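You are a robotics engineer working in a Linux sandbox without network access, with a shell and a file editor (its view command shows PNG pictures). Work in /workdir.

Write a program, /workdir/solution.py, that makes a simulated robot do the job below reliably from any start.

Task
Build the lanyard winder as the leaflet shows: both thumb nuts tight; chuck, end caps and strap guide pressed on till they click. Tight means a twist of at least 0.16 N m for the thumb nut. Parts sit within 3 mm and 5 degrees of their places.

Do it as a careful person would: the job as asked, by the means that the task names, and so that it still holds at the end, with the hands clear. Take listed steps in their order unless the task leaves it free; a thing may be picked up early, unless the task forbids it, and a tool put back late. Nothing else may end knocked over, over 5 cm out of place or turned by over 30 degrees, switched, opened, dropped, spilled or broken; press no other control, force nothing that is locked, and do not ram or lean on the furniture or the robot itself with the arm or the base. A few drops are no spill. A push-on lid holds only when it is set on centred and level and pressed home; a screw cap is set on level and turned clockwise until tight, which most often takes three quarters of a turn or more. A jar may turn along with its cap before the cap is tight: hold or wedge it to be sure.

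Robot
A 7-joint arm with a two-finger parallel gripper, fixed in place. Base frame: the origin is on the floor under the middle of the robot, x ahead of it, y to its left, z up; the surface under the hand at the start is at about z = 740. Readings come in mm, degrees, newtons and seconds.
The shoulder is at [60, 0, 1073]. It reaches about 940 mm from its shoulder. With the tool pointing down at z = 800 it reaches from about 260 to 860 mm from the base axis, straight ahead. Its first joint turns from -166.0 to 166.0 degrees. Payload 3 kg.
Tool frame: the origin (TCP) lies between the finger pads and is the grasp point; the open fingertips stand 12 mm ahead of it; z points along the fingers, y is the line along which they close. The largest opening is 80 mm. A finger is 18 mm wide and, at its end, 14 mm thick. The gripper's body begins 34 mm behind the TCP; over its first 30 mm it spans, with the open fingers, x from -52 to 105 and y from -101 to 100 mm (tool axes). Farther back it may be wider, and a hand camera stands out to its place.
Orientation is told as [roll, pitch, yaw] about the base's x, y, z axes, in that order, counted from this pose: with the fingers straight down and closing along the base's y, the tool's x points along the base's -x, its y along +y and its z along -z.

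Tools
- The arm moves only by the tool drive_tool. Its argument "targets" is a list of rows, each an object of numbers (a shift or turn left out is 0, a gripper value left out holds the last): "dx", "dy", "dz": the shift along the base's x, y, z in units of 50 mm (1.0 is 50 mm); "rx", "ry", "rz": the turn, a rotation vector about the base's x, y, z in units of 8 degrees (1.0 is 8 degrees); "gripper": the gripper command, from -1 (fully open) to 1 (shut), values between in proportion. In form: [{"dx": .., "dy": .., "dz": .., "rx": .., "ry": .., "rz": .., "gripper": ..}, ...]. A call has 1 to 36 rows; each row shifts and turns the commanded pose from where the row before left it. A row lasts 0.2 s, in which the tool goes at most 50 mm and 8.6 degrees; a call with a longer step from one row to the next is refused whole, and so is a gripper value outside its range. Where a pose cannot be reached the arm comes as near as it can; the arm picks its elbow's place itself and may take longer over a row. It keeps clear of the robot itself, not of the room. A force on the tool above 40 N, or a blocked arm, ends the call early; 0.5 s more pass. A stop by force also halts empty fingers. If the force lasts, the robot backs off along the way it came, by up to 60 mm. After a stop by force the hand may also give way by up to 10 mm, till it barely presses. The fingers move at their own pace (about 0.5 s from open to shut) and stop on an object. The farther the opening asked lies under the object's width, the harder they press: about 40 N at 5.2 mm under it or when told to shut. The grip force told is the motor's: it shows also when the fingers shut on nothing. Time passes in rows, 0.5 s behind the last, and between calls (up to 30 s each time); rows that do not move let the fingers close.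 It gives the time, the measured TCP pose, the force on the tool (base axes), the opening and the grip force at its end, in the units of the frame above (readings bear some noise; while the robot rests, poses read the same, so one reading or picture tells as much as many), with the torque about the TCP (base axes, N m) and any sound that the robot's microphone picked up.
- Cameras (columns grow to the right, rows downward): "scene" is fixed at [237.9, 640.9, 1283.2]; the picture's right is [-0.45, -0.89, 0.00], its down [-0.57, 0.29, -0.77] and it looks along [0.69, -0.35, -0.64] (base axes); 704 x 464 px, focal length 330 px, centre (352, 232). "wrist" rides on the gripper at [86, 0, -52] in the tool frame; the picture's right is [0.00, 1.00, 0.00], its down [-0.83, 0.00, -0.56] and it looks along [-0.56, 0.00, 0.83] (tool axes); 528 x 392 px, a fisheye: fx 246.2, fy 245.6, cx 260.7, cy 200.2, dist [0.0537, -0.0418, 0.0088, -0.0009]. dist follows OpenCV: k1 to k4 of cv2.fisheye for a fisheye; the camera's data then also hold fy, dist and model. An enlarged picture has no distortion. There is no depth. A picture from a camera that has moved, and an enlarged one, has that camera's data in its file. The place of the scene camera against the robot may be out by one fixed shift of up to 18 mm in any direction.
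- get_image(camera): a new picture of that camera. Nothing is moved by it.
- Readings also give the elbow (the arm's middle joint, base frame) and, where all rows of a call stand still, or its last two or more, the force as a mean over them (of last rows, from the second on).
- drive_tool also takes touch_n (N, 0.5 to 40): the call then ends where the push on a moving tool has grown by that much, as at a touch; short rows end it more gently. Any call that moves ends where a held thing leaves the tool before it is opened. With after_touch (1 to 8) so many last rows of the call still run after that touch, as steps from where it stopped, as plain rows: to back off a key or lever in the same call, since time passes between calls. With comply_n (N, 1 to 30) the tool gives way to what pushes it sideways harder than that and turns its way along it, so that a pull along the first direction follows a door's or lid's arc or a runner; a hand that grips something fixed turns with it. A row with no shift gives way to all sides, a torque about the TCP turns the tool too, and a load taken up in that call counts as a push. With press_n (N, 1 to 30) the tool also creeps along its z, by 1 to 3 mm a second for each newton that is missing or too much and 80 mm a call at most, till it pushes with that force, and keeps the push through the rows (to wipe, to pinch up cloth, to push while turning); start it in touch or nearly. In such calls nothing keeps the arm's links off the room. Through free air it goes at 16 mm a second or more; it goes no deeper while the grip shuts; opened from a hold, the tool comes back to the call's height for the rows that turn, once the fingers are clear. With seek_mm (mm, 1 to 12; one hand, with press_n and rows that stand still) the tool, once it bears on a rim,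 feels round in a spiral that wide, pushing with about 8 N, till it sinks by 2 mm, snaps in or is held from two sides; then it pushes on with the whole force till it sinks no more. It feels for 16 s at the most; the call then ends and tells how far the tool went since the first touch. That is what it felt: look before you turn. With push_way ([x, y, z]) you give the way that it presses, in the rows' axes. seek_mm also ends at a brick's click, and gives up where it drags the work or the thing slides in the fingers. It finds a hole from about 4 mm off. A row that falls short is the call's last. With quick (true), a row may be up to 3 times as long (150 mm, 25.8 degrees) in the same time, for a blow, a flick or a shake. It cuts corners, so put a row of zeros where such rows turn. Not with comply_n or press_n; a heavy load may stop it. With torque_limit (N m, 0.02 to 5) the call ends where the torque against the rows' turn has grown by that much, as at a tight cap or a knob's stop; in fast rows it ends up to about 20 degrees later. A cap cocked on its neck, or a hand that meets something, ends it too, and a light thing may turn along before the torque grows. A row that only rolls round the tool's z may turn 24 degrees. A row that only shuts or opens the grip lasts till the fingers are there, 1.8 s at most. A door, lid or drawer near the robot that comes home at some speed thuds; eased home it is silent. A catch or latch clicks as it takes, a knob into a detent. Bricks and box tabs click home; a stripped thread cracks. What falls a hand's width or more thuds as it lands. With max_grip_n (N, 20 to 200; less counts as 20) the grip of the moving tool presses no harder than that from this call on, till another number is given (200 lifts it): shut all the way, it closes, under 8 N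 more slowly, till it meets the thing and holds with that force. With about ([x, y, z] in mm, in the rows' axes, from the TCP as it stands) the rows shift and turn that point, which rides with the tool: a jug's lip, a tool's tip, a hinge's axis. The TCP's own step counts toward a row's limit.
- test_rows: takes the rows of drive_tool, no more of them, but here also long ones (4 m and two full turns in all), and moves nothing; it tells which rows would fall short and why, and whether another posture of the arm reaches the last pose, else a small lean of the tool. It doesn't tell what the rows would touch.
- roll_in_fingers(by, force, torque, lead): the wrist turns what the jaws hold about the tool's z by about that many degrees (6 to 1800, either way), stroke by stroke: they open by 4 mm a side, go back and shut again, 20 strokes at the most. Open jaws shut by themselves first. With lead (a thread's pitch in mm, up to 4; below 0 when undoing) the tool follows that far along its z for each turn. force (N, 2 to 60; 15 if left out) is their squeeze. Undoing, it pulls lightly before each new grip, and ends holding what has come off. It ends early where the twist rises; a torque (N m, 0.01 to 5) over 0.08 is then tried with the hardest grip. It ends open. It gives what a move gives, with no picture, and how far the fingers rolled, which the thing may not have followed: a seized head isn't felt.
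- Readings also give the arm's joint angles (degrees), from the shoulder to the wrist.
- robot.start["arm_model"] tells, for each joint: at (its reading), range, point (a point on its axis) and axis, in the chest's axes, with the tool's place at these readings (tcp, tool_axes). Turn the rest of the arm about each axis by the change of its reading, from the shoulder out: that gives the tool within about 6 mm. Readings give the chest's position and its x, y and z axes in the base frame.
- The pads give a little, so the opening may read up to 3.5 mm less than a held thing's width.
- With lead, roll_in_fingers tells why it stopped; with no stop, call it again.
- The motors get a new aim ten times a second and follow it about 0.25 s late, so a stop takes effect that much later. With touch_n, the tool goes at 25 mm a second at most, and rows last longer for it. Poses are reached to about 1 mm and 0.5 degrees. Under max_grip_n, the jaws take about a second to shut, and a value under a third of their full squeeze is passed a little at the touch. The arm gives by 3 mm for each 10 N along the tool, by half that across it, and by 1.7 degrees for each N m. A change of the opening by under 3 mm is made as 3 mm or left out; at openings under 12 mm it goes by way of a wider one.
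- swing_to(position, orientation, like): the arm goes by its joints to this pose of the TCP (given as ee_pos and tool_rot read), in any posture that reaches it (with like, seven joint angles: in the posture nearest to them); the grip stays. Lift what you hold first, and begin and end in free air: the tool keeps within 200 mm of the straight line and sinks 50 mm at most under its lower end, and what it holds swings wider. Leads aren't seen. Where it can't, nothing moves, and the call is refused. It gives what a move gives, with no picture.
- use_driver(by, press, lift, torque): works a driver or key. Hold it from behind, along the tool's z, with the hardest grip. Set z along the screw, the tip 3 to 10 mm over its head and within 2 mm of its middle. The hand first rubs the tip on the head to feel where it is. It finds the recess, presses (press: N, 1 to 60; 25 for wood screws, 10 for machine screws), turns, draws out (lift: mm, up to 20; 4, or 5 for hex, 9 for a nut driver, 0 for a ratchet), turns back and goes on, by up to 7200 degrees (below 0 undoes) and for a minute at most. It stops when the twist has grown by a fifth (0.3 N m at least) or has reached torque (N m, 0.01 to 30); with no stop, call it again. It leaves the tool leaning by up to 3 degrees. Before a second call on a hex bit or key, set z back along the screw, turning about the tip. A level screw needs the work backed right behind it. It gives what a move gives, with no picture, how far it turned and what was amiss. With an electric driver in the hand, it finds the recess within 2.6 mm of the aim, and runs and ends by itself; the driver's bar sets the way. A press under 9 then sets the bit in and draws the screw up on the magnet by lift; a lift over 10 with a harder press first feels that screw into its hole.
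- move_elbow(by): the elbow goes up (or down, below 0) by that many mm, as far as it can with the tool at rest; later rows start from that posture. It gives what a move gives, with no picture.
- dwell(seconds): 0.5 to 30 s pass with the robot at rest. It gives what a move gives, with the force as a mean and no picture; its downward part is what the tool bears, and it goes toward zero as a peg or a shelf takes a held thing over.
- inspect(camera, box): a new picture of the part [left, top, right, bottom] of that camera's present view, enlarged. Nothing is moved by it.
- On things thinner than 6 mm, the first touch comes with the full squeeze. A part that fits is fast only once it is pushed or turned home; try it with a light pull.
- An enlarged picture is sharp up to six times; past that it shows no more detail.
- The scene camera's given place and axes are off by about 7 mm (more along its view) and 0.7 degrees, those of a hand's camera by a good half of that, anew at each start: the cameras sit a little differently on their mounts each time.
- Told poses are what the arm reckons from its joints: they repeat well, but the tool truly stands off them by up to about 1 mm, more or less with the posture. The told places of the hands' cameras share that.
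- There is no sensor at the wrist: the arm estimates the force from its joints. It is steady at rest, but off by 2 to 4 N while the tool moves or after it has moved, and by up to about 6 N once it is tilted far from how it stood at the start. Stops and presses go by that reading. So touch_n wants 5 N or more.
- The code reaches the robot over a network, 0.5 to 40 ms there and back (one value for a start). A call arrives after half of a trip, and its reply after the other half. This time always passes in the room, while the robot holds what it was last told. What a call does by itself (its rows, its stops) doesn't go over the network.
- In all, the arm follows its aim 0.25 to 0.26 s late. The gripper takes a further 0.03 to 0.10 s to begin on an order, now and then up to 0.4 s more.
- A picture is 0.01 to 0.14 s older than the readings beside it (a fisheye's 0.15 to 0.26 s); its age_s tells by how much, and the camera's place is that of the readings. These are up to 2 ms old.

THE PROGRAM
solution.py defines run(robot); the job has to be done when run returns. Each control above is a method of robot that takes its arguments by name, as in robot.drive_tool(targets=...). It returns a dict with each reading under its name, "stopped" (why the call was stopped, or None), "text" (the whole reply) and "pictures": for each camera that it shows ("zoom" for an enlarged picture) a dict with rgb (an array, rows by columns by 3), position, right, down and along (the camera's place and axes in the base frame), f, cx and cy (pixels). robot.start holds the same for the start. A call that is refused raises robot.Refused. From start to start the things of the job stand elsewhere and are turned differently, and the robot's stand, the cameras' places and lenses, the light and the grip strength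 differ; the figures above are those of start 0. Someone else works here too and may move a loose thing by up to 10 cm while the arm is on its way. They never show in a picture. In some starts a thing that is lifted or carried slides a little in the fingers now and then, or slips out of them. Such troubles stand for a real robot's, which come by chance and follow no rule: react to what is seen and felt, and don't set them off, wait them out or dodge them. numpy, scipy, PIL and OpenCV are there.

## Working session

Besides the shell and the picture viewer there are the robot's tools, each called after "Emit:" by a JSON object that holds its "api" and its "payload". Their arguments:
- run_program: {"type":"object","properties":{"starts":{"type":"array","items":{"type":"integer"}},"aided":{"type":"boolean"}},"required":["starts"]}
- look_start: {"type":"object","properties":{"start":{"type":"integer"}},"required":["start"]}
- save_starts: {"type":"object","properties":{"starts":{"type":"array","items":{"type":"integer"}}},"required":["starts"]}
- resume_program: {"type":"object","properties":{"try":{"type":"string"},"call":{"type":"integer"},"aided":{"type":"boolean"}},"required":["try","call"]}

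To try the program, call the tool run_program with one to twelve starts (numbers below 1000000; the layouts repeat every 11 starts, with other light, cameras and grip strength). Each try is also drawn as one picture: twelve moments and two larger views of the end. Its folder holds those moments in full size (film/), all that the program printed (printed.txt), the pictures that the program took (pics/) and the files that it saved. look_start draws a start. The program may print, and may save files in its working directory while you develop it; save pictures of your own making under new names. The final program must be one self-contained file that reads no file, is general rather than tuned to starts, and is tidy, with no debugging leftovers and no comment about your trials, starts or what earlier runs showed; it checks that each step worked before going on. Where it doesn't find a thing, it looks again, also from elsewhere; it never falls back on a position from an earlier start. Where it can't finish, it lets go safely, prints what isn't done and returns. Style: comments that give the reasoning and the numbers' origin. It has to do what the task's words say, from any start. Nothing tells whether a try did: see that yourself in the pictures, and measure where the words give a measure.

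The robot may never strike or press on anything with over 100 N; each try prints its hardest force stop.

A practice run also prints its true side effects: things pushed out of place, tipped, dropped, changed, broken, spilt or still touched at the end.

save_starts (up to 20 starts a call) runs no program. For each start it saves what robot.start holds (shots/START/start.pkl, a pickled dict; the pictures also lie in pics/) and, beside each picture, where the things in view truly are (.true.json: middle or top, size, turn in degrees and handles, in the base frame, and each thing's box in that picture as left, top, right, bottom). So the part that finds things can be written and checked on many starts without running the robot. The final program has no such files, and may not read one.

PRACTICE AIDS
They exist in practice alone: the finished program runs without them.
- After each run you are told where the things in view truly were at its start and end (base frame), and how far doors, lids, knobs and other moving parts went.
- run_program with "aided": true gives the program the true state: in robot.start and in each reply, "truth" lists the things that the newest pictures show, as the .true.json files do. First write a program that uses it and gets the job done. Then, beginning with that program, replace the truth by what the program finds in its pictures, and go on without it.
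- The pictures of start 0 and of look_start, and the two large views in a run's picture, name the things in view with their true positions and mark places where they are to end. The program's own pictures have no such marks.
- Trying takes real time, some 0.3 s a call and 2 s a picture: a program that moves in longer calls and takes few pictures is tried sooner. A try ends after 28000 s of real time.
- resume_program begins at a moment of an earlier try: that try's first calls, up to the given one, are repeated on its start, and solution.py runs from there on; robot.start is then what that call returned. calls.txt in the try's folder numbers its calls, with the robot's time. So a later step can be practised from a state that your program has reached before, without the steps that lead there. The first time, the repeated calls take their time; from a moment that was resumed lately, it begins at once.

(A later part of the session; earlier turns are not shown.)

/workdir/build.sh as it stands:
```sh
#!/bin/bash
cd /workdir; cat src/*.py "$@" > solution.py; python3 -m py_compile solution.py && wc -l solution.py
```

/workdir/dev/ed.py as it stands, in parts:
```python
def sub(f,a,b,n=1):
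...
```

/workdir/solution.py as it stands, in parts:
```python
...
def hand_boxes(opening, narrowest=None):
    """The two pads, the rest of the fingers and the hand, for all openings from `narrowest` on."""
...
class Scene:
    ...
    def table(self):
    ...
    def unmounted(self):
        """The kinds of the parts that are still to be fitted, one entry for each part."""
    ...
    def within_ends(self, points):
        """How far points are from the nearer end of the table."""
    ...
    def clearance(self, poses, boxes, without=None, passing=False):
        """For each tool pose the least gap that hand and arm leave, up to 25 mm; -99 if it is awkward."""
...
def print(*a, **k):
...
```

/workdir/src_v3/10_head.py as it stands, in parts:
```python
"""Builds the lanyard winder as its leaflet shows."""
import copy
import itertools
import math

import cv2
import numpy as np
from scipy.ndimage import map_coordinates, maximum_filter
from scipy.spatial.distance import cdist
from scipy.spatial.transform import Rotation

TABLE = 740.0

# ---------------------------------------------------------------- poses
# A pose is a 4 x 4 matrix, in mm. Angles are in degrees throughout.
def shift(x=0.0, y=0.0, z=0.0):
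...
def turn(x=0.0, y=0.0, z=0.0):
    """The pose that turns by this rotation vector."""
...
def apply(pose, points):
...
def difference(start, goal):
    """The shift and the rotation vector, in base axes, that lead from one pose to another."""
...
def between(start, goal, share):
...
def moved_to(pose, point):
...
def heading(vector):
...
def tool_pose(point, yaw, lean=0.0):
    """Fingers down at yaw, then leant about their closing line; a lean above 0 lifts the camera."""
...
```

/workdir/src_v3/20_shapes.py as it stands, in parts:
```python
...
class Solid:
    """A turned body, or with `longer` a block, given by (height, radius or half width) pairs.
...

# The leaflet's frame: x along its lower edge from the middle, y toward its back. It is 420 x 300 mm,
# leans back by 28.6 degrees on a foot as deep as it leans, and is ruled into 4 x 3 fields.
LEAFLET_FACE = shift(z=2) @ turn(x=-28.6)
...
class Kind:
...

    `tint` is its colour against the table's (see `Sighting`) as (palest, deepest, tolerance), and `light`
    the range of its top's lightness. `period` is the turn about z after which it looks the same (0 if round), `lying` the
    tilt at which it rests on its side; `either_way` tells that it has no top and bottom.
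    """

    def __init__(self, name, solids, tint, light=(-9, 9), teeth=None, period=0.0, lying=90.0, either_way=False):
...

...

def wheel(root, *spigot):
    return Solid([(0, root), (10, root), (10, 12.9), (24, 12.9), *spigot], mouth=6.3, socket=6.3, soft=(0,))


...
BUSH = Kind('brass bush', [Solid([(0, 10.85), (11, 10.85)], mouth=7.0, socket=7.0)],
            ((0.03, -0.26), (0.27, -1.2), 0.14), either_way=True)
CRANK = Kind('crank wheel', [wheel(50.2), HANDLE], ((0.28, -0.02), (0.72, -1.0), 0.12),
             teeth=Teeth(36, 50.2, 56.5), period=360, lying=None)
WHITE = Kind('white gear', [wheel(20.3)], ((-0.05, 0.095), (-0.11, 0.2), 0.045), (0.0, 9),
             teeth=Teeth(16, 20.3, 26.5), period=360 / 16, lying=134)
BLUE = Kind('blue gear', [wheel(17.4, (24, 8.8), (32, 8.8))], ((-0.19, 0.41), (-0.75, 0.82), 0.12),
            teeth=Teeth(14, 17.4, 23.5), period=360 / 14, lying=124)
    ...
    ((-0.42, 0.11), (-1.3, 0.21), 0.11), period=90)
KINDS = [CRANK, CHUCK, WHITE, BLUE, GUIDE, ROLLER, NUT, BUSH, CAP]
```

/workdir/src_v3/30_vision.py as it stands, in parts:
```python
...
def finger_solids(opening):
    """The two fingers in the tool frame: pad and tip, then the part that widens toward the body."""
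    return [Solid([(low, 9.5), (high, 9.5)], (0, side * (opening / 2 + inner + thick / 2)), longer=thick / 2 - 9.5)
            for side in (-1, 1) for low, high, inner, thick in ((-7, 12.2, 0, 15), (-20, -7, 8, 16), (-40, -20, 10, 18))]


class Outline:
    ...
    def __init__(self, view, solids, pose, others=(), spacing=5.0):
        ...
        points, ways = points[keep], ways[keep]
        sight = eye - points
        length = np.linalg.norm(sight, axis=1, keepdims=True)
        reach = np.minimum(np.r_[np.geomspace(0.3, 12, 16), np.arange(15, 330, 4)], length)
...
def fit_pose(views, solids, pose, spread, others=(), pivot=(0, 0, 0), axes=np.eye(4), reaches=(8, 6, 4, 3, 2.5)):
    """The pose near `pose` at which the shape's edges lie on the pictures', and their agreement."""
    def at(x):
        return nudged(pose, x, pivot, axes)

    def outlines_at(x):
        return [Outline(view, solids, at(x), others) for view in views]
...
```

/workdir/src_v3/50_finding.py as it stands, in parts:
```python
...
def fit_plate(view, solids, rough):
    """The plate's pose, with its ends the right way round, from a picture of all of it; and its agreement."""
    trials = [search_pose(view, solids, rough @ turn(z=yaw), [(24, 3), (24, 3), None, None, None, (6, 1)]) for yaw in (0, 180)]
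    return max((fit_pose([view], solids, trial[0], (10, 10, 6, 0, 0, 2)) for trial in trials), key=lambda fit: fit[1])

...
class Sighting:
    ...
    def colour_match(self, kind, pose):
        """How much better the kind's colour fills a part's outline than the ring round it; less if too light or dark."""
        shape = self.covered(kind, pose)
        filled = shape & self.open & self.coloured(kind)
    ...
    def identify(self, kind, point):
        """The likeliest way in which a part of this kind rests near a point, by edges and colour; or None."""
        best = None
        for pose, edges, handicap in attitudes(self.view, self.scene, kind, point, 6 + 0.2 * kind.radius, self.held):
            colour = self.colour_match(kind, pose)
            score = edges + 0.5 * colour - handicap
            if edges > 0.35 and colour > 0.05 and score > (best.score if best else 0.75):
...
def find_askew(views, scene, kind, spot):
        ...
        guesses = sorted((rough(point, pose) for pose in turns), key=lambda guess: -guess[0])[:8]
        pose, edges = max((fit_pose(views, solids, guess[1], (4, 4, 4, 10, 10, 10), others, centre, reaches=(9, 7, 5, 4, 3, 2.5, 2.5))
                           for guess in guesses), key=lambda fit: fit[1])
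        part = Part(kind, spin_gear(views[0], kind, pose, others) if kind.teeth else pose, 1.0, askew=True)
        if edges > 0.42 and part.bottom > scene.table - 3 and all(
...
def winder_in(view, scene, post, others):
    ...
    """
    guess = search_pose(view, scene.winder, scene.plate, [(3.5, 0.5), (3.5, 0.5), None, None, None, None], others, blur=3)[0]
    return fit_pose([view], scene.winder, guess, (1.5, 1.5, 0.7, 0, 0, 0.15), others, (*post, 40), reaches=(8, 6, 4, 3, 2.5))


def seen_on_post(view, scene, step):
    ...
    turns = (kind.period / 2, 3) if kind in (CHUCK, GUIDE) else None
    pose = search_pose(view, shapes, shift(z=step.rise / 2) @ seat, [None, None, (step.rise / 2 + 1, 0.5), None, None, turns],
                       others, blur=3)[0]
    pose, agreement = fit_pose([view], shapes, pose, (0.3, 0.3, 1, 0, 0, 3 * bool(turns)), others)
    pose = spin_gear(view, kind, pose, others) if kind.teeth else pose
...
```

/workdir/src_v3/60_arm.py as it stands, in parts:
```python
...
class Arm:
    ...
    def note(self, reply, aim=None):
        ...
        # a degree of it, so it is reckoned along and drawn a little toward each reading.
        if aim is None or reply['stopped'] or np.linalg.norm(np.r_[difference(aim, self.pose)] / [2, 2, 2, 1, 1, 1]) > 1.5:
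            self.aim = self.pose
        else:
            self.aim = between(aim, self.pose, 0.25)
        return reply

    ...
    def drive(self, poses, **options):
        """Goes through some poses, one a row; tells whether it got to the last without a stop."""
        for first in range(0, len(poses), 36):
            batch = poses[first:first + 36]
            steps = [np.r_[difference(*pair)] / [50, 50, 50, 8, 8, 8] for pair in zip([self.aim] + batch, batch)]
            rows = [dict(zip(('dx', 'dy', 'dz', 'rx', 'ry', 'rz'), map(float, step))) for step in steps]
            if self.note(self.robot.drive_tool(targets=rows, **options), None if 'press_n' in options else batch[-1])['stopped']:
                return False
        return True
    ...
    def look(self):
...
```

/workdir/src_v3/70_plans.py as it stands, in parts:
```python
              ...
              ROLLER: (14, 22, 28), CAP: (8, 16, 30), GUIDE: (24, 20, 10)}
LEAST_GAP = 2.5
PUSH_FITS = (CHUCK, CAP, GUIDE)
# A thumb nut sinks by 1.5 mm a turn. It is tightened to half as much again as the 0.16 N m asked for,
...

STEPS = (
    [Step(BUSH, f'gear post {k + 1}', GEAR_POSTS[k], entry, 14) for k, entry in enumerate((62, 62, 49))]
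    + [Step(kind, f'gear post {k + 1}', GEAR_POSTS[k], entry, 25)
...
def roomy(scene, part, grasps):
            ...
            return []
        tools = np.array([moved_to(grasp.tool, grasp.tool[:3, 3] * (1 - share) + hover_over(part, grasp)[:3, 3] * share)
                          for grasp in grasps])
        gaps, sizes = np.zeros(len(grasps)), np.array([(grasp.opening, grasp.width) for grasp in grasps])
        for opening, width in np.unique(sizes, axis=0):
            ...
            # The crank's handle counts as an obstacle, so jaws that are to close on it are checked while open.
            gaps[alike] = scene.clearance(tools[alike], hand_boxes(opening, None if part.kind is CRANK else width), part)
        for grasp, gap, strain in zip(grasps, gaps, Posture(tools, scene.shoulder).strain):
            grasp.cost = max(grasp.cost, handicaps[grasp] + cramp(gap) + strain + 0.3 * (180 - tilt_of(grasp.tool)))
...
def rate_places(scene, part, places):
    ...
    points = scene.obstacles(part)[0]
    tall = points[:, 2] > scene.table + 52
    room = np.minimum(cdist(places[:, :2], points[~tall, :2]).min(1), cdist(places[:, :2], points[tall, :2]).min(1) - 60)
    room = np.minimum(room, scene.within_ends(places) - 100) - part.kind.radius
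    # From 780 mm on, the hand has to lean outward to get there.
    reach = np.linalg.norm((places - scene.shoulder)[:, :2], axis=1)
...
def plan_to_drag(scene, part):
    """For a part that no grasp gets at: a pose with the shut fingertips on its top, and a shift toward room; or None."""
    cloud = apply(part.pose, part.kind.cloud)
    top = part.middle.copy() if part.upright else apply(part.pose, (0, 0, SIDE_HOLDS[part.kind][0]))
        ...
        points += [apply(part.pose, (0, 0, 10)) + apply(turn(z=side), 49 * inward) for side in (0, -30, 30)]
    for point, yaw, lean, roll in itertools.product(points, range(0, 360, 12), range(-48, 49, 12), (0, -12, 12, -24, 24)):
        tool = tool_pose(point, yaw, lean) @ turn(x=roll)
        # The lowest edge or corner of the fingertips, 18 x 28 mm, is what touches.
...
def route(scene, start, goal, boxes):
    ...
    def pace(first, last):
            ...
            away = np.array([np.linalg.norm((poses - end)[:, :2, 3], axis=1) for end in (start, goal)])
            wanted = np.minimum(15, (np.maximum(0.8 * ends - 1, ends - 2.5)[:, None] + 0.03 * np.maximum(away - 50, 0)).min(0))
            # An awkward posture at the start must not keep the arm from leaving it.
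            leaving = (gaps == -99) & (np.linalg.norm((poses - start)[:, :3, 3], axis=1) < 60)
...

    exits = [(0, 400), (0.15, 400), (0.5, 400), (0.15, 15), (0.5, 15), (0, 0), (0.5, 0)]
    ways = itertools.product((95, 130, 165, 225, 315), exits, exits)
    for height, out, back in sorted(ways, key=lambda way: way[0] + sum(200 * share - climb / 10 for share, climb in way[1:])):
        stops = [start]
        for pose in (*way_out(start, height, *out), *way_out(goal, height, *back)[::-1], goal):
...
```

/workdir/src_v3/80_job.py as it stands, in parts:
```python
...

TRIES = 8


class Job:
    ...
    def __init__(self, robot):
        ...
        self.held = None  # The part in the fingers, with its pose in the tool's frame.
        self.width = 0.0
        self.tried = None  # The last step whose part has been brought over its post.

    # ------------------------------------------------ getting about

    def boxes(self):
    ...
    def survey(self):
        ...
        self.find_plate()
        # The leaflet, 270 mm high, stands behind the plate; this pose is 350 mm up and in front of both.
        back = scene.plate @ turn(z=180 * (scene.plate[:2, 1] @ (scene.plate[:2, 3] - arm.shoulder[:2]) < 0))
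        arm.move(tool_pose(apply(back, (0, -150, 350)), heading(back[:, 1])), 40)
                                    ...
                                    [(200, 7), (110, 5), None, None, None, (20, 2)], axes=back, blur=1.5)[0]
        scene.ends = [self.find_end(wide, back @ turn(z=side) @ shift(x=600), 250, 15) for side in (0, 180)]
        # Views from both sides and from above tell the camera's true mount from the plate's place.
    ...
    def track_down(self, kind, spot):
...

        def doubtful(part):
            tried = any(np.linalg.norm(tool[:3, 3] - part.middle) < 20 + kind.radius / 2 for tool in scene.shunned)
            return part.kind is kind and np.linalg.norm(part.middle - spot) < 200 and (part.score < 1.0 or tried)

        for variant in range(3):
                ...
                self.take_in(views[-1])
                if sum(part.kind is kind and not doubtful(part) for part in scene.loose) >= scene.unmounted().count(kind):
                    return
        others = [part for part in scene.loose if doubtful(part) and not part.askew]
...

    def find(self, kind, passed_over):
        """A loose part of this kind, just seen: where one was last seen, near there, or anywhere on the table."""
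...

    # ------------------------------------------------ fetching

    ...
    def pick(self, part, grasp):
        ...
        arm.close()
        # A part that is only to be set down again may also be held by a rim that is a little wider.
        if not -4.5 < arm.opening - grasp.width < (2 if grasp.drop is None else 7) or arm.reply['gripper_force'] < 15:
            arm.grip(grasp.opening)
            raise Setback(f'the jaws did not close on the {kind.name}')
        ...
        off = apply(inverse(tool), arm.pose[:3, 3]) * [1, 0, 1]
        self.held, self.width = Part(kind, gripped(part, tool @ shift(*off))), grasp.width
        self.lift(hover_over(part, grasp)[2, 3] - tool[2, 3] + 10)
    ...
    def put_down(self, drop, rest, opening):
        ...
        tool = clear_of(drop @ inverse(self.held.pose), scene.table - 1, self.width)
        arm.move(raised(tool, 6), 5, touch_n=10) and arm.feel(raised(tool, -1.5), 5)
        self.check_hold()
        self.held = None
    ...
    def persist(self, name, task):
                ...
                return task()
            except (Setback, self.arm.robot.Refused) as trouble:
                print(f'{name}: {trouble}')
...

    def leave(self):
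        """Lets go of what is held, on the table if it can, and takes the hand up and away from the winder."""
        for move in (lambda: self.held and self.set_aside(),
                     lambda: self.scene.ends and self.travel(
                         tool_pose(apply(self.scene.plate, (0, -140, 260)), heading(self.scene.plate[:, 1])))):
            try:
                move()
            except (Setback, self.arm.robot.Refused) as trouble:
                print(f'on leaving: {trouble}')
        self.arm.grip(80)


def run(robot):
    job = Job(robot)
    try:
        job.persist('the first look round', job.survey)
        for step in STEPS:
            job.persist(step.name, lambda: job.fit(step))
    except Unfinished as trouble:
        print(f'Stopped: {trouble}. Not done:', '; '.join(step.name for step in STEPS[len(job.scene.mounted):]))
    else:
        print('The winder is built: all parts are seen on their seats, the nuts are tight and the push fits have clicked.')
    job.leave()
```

```bash
cd /workdir && cat > dev/tidy1.py <<'EOF'
import sys
sys.path.insert(0, 'dev')
from ed import sub

# ---- head
sub('10_head.py', '"""Builds the lanyard winder as its leaflet shows."""\nimport copy\nimport itertools\nimport math\n',
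'''"""Builds the lanyard winder as its leaflet shows.

The leaflet's order is: three bushes, crank wheel, white gear, blue gear, two thumb nuts, chuck, three
rollers, three end caps, strap guide. Everything is found with the hand's camera, by laying the edges of
known shapes over its pictures; the plate's posts also serve to calibrate that camera. Each part is looked
at just before it is taken, stood up or brought nearer if need be, lined up with its post in one picture
of both, lowered by feel, made fast, and then checked in a picture. What goes wrong is tried again after
a fresh look.
"""
import copy
import itertools
import math
from functools import partial
''')
sub('10_head.py', 'TABLE = 740.0\n', "TABLE = 740.0  # The table's height as given; the plate's fit then tells it exactly.\n\n")

# ---- shapes
sub('20_shapes.py', '''# The leaflet's frame: x along its lower edge from the middle, y toward its back. It is 420 x 300 mm,
# leans back by 28.6 degrees on a foot as deep as it leans, and is ruled into 4 x 3 fields.''',
'''# The leaflet's frame: x along its lower edge from the middle, y toward its back. It is 420 x 300 mm, leans
# back by 28.6 degrees on a foot as deep as it leans, and is ruled into 4 x 3 fields under its title.''')
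sub('20_shapes.py', '''    `tint` is its colour against the table's (see `Sighting`) as (palest, deepest, tolerance), and `light`
    the range of its top's lightness. `period` is the turn about z after which it looks the same (0 if round), `lying` the
    tilt at which it rests on its side; `either_way` tells that it has no top and bottom.
''', '''    `tint` is its colour against the table's (see `Sighting`) as (palest, deepest, tolerance), and `light`
    the range of its top's log lightness against the table's; both were read off pictures. `period` is the
    turn about z after which it looks the same (0 if round), `lying` the tilt at which it rests on its side;
    `either_way` tells that it has no top and bottom.
''')
sub('20_shapes.py', '''def wheel(root, *spigot):
''', '''def wheel(root, *spigot):
    """A gear without its teeth: the disc, the hub and whatever stands on the hub."""
''')
sub('20_shapes.py', "KINDS = [CRANK, CHUCK, WHITE, BLUE, GUIDE, ROLLER, NUT, BUSH, CAP]",
    "KINDS = [CRANK, CHUCK, WHITE, BLUE, GUIDE, ROLLER, NUT, BUSH, CAP]  # From large to small.")

# ---- vision
sub('30_vision.py', '''    return [Solid([(low, 9.5), (high, 9.5)], (0, side * (opening / 2 + inner + thick / 2)), longer=thick / 2 - 9.5)
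            for side in (-1, 1) for low, high, inner, thick in ((-7, 12.2, 0, 15), (-20, -7, 8, 16), (-40, -20, 10, 18))]
''', '''    pieces = ((-7, 12.2, 0, 15), (-20, -7, 8, 16), (-40, -20, 10, 18))
    return [Solid([(low, 9.5), (high, 9.5)], (0, side * (opening / 2 + inner + thick / 2)), longer=thick / 2 - 9.5)
            for side in (-1, 1) for low, high, inner, thick in pieces]
''')
sub('30_vision.py', '''        sight = eye - points
        length''', '''        # An edge point is hidden if its line of sight runs through a solid; near the point it is probed finely.
        sight = eye - points
        length''')
sub('30_vision.py', '''    """The pose near `pose` at which the shape's edges lie on the pictures', and their agreement."""
''', '''    """The pose near `pose` at which the shape's edges lie on the pictures', and their agreement.

    `spread` is how far the three shifts and the three turns may be off; `others` may hide the shape.
    """
''')

# ---- finding
sub('50_finding.py', '''    trials = [search_pose(view, solids, rough @ turn(z=yaw), [(24, 3), (24, 3), None, None, None, (6, 1)]) for yaw in (0, 180)]
''', '''    ranges = [(24, 3), (24, 3), None, None, None, (6, 1)]
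    trials = [search_pose(view, solids, rough @ turn(z=yaw), ranges) for yaw in (0, 180)]
''')
sub('50_finding.py', '''        """How much better the kind's colour fills a part's outline than the ring round it; less if too light or dark."""
''', '''        """How much better the kind's colour fills an outline than the ring round it; less if too light or dark."""
''')
sub('50_finding.py', '''        """The likeliest way in which a part of this kind rests near a point, by edges and colour; or None."""
''', '''        """The likeliest way in which a part of this kind rests near a point, by edges and colour; or None.

        A part in plain view scores 1.1 to 1.4 of the 1.5 possible; under 0.75 the match may be chance.
        """
''')
sub('50_finding.py', '''        pose, edges = max((fit_pose(views, solids, guess[1], (4, 4, 4, 10, 10, 10), others, centre, reaches=(9, 7, 5, 4, 3, 2.5, 2.5))
                           for guess in guesses), key=lambda fit: fit[1])
''', '''        fits = [fit_pose(views, solids, pose, (4, 4, 4, 10, 10, 10), others, centre, reaches=(9, 7, 5, 4, 3, 2.5, 2.5))
                for _, pose in guesses]
        pose, edges = max(fits, key=lambda fit: fit[1])
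''')
sub('50_finding.py', '''    guess = search_pose(view, scene.winder, scene.plate, [(3.5, 0.5), (3.5, 0.5), None, None, None, None], others, blur=3)[0]
    return fit_pose([view], scene.winder, guess, (1.5, 1.5, 0.7, 0, 0, 0.15), others, (*post, 40), reaches=(8, 6, 4, 3, 2.5))
''', '''    guess = search_pose(view, scene.winder, scene.plate, [(3.5, 0.5)] * 2 + [None] * 4, others, blur=3)[0]
    return fit_pose([view], scene.winder, guess, (1.5, 1.5, 0.7, 0, 0, 0.15), others, (*post, 40))
''')
sub('50_finding.py', '''    pose = search_pose(view, shapes, shift(z=step.rise / 2) @ seat, [None, None, (step.rise / 2 + 1, 0.5), None, None, turns],
                       others, blur=3)[0]
''', '''    ranges = [None, None, (step.rise / 2 + 1, 0.5), None, None, turns]
    pose = search_pose(view, shapes, shift(z=step.rise / 2) @ seat, ranges, others, blur=3)[0]
''')

# ---- arm
sub('60_arm.py', '''        if aim is None or reply['stopped'] or np.linalg.norm(np.r_[difference(aim, self.pose)] / [2, 2, 2, 1, 1, 1]) > 1.5:
            self.aim = self.pose
        else:
            self.aim = between(aim, self.pose, 0.25)
''', '''        followed = aim is not None and np.linalg.norm(np.r_[difference(aim, self.pose)] / [2, 2, 2, 1, 1, 1]) <= 1.5
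        self.aim = between(aim, self.pose, 0.25) if followed and not reply['stopped'] else self.pose
''')
sub('60_arm.py', '''        """Goes through some poses, one a row; tells whether it got to the last without a stop."""
''', '''        """Goes through some poses, one a row; tells whether it got to the last without a stop.

        A call takes 36 rows, in units of 50 mm and 8 degrees.
        """
''')
sub('60_arm.py', '''            if self.note(self.robot.drive_tool(targets=rows, **options), None if 'press_n' in options else batch[-1])['stopped']:
''', '''            if self.note(self.robot.drive_tool(targets=rows, **options), batch[-1])['stopped']:
''')

# ---- plans
sub('70_plans.py', "LEAST_GAP = 2.5\n", "LEAST_GAP = 2.5  # Poses are reached to 1 mm, and things are found to about as much.\n")
sub('70_plans.py', "STEPS = (\n", "# The leaflet's steps in their order. Heights are over the table.\nSTEPS = (\n")
sub('70_plans.py', '''        tools = np.array([moved_to(grasp.tool, grasp.tool[:3, 3] * (1 - share) + hover_over(part, grasp)[:3, 3] * share)
                          for grasp in grasps])
''', '''        tools = np.array([raised(grasp.tool, share * (hover_over(part, grasp) - grasp.tool)[2, 3]) for grasp in grasps])
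''')
sub('70_plans.py', '''            gaps[alike] = scene.clearance(tools[alike], hand_boxes(opening, None if part.kind is CRANK else width), part)
''', '''            boxes = hand_boxes(opening, None if part.kind is CRANK else width)
            gaps[alike] = scene.clearance(tools[alike], boxes, part)
''')
sub('70_plans.py', '''    tall = points[:, 2] > scene.table + 52
    room = np.minimum(cdist(places[:, :2], points[~tall, :2]).min(1), cdist(places[:, :2], points[tall, :2]).min(1) - 60)
    room = np.minimum(room, scene.within_ends(places) - 100) - part.kind.radius
''', '''    # Tall things and walls are in the way of the hand's body too, which is far wider than the fingers.
    tall = points[:, 2] > scene.table + 52
    room = (cdist(places[:, :2], points[:, :2]) - 60 * tall).min(1)
    room = np.minimum(room, scene.within_ends(places) - 100) - part.kind.radius
''')
sub('70_plans.py', '''    """For a part that no grasp gets at: a pose with the shut fingertips on its top, and a shift toward room; or None."""
''', '''    """For a part that no grasp gets at: a pose with the shut fingers on its top, and a shift toward room; or None."""
''')
sub('70_plans.py', '''    for point, yaw, lean, roll in itertools.product(points, range(0, 360, 12), range(-48, 49, 12), (0, -12, 12, -24, 24)):
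''', '''    attitudes_of_hand = itertools.product(range(0, 360, 12), range(-48, 49, 12), (0, -12, 12, -24, 24))
    for point, (yaw, lean, roll) in itertools.product(points, attitudes_of_hand):
''')
sub('70_plans.py', '''            wanted = np.minimum(15, (np.maximum(0.8 * ends - 1, ends - 2.5)[:, None] + 0.03 * np.maximum(away - 50, 0)).min(0))
''', '''            at_ends = np.maximum(0.8 * ends - 1, ends - 2.5)
            wanted = np.minimum(15, (at_ends[:, None] + 0.03 * np.maximum(away - 50, 0)).min(0))
''')
sub('70_plans.py', '''    exits = [(0, 400), (0.15, 400), (0.5, 400), (0.15, 15), (0.5, 15), (0, 0), (0.5, 0)]
    ways = itertools.product((95, 130, 165, 225, 315), exits, exits)
    for height, out, back in sorted(ways, key=lambda way: way[0] + sum(200 * share - climb / 10 for share, climb in way[1:])):
''', '''    def detour(way):
        return way[0] + sum(200 * share - climb / 10 for share, climb in way[1:])

    # The heights lead over the loose parts, the posts, the finished winder and, at last, the leaflet.
    exits = [(0, 400), (0.15, 400), (0.5, 400), (0.15, 15), (0.5, 15), (0, 0), (0.5, 0)]
    for height, out, back in sorted(itertools.product((95, 130, 165, 225, 315), exits, exits), key=detour):
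''')

# ---- job
sub('80_job.py', "TRIES = 8\n", "TRIES = 8  # A slip or a part that has been moved costs a step two or three tries.\n")
sub('80_job.py', '''        self.width = 0.0
''', '''        self.width = 0.0  # That part's width between the pads.
''')
sub('80_job.py', '''        self.tried = None  # The last step whose part has been brought over its post.
''', '''        self.tried = None  # The last step whose part has been brought over its post.
        # A picture that shows too little can also fail a fit by its numbers; a fresh look mends that too.
        self.troubles = (Setback, robot.Refused, ValueError, IndexError, cv2.error)
''')
sub('80_job.py', "except (Setback, self.arm.robot.Refused) as trouble:", "except self.troubles as trouble:", 2)
sub('80_job.py', '''        # The leaflet, 270 mm high, stands behind the plate; this pose is 350 mm up and in front of both.
''', '''        # The leaflet's top is 270 mm up and behind the plate; this pose is 350 mm up and in front of both.
''')
sub('80_job.py', '''        scene.ends = [self.find_end(wide,''', '''        # The table is some 1200 mm long.
        scene.ends = [self.find_end(wide,''')
sub('80_job.py', '''        def doubtful(part):
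            tried = any(np.linalg.norm(tool[:3, 3] - part.middle) < 20 + kind.radius / 2 for tool in scene.shunned)
''', '''        def doubtful(part):
            """Whether a find near the spot is a poor match, or has already defeated a grasp."""
            tried = any(np.linalg.norm(tool[:3, 3] - part.middle) < 20 + kind.radius / 2 for tool in scene.shunned)
''')
sub('80_job.py', '''                if sum(part.kind is kind and not doubtful(part) for part in scene.loose) >= scene.unmounted().count(kind):
''', '''                sure = [part for part in scene.loose if part.kind is kind and not doubtful(part)]
                if len(sure) >= scene.unmounted().count(kind):
''')
s = open('src/80_job.py').read()
a, b = s.index('    def find(self, kind, passed_over):'), s.index('    # ------------------------------------------------ fetching')
s = s[:a] + '''    def known(self, kind, passed_over):
        """The loose parts of a kind, but for those at the points passed over; the sure and near ones come first."""
        parts = [part for part in self.scene.loose if part.kind is kind
                 and all(np.linalg.norm(part.middle - point) > 8 for point in passed_over)]
        return sorted(parts, key=lambda part: (part.score < 0.95, math.dist(part.middle, self.arm.pose[:3, 3])))

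    def revisit(self, kind, passed_over):
        """Goes to look at the known parts of a kind, since they may have been moved; gives one that is there."""
        for variant in range(4):
            known = self.known(kind, passed_over)
            if not known:
                break
            aim = known[0]
            if aim.askew:
                return aim
            seen = self.look_at(aim.middle, variant=variant)
            if aim in self.scene.loose:
                self.scene.loose.remove(aim)
            # A part far from the picture's middle is seen less well, so it gets a look of its own.
            near = [part for part in self.known(kind, passed_over)
                    if part in seen and math.dist(part.middle, aim.middle) < 70]
            if near:
                return min(near, key=lambda part: math.dist(part.middle, aim.middle))
        return None

    def find(self, kind, passed_over):
        """A loose part of this kind, just seen: where one was last seen, near there, or anywhere; or None."""
        plate = self.scene.plate
        sweep = [apply(plate, (way * x, y, 0)) for y, way in ((-170, 1), (110, -1)) for x in range(-450, 451, 225)]
        searches = [partial(self.track_down, kind, part.middle) for part in self.known(kind, passed_over)[:1]]
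        searches += [partial(self.look_at, point, 200) for point in sweep]
        searches += [partial(self.track_down, kind, apply(plate, (x, 0, 0))) for x in (-110, 110)]
        searches += [partial(self.look_at, point, 200, variant=1) for point in sweep]
        part = self.revisit(kind, passed_over)
        while part is None and searches:
            search = searches.pop(0)
            search()
            part = self.revisit(kind, passed_over)
        return part

''' + s[b:]
open('src/80_job.py', 'w').write(s)
sub('80_job.py', '''        # A part that is only to be set down again may also be held by a rim that is a little wider.
        if not -4.5 < arm.opening - grasp.width < (2 if grasp.drop is None else 7) or arm.reply['gripper_force'] < 15:
''', '''        # A part that is only to be set down again may also be held by a rim that is a little wider, and one
        # that lay askew by whatever came between the pads; nothing in the kit is thinner than 9 mm.
        width = max(arm.opening, 9) if part.askew else grasp.width
        if not -4.5 < arm.opening - width < (2 if grasp.drop is None else 7) or arm.reply['gripper_force'] < 15:
''')
sub('80_job.py', "gripped(part, tool @ shift(*off))), grasp.width", "gripped(part, tool @ shift(*off))), width")
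sub('80_job.py', '''        arm.move(raised(tool, 6), 5, touch_n=10) and arm.feel(raised(tool, -1.5), 5)
''', '''        if arm.move(raised(tool, 6), 5, touch_n=10):
            arm.feel(raised(tool, -1.5), 5)
''')
s = open('src/80_job.py').read()
a = s.index('    def leave(self):')
s = s[:a] + '''    def leave(self):
        """Lets go of what is held, on the table if it can, and takes the hand up and away from the winder."""
        plate = self.scene.plate
        moves = [self.set_aside] if self.held else []
        if self.scene.ends:
            moves.append(partial(self.travel, tool_pose(apply(plate, (0, -140, 260)), heading(plate[:, 1]))))
        for move in moves:
            try:
                move()
            except self.troubles as trouble:
                print(f'on leaving: {trouble}')
        self.arm.grip(80)


def run(robot):
    job = Job(robot)
    try:
        job.persist('the first look round', job.survey)
        for step in STEPS:
            job.persist(step.name, partial(job.fit, step))
    except Unfinished as trouble:
        print(f'Stopped: {trouble}. Not done:', '; '.join(step.name for step in STEPS[len(job.scene.mounted):]))
    else:
        print('The winder is built: every part was seen on its seat, the nuts are tight and the push fits are home.')
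    job.leave()
'''
open('src/80_job.py', 'w').write(s)

# two blank lines before each section
import glob
files = sorted(glob.glob('src/*.py'))
for k, f in enumerate(files):
    t = open(f).read().strip('\n') + '\n'
    open(f, 'w').write(('\n\n' if k else '') + t)
EOF
python dev/tidy1.py && ./build.sh && awk 'length > 120 {print FILENAME": "FNR": "length}' src/*.py; grep -n "press_n" src/*.py; grep -n "'click'\|heard" src/*.py
python - <<'EOF'
import ast, re
src = open('/workdir/solution.py').read()
tree = ast.parse(src)
names = {}
for n in ast.walk(tree):
    if isinstance(n, (ast.FunctionDef, ast.ClassDef)): names[n.name] = n.lineno
for n in tree.body:
    if isinstance(n, ast.Assign):
        for t in ast.walk(n):
            if isinstance(t, ast.Name) and isinstance(t.ctx, ast.Store): names[t.id] = n.lineno
    if isinstance(n, (ast.Import, ast.ImportFrom)):
        for a in n.names: names[a.asname or a.name] = n.lineno
for n in ast.walk(tree):
    if isinstance(n, ast.Attribute) and isinstance(n.ctx, ast.Store): names['.' + n.attr] = n.lineno
for k, l in names.items():
    c = len(re.findall((re.escape(k) if k[0] == '.' else r'\b' + k) + r'\b', src))
    if c < 2: print('unused?', k, l)
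# unused locals
for f in ast.walk(tree):
    if isinstance(f, ast.FunctionDef):
        st = {n.id for n in ast.walk(f) if isinstance(n, ast.Name) and isinstance(n.ctx, ast.Store)} | {a.arg for a in f.args.args}
        ld = {n.id for n in ast.walk(f) if isinstance(n, ast.Name) and isinstance(n.ctx, ast.Load)}
        if st - ld - {'_', 'self'}: print(f.name, st - ld - {'_', 'self'})
EOF
```

```text
2029 solution.py
src/60_arm.py:90:        self.note(self.robot.drive_tool(targets=[{}] * 3, press_n=force, seek_mm=5, push_way=[0, 0, -1]))
src/60_arm.py:57:        self.snapped |= any(sound in str(reply.get('heard')) for sound in ('snap', 'click'))
src/80_job.py:400:        """Pushes straight down, harder each time, till a snap is heard; ends with the load taken off."""
edges {'eye'}
```

```bash
cd /workdir && cat > dev/tidy2.py <<'EOF'
import sys
sys.path.insert(0, 'dev')
from ed import sub
sub('70_plans.py', "    # The heights lead over the loose parts, the posts, the finished winder and, at last, the leaflet.\n",
    "    # The heights range from just over the loose parts to over the leaflet.\n")
s = open('src/80_job.py').read()
a, b = s.index('    def leave(self):'), s.index('def run(robot):')
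s = s[:a] + '''    def let_go(self):
        """Puts the held part down on a free place or, failing that, lowers it by feel where it is."""
        arm = self.arm
        try:
            self.set_aside()
        except self.troubles:
            if self.held:
                arm.feel(raised(arm.aim, self.scene.table - arm.height))
                self.held = None
                arm.grip(self.width + 8)
                self.lift(60)

    def leave(self):
        """Frees the hand and takes it up and away, in front of the winder."""
        plate = self.scene.plate
        try:
            if self.held:
                self.let_go()
            if self.scene.ends:
                self.travel(tool_pose(apply(plate, (0, -140, 260)), heading(plate[:, 1])))
        except self.troubles as trouble:
            print(f'on leaving: {trouble}')


''' + s[b:]
open('src/80_job.py', 'w').write(s)
EOF
python dev/tidy2.py && ./build.sh && (timeout 560 python dev/t8.py "range(0,60,2)" 2>&1 | tail -40)
```

```text
2039 solution.py
0  15 strap guide: drag(r748 t0 c6 [-68. -18.] 0s); 6s
2  8 chuck: drag(r802 t12 c7 [-35. -61.] 1s); 8s
4  6s
6  8s
8  6s
10  15 strap guide: drag(r778 t24 c18 [ 61. -35.] 1s); 8s
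12  8s
14  2 brass bush: drag(r891 t49 c51 [ 18. -68.] 0s); 8 chuck: drag(r876 t48 c26 [-61. -35.] 0s); 7s
16  7s
18  8s
20  7s
22  6s
24  6s
26  8s
28  6s
30  8s
32  4 white gear: drag(r886 t52 c98 [-18. -68.] 0s); 8s
34  6s
36  8s
38  9s
40  6s
42  6s
44  7s
46  6s
48  6s
50  7s
52  6s
54  10s
56  7s
58  7s
```

```bash
cd /workdir && cp -r src src_v4 && ./build.sh dev/h.py dev/inj.py
```

```text
2248 solution.py
```

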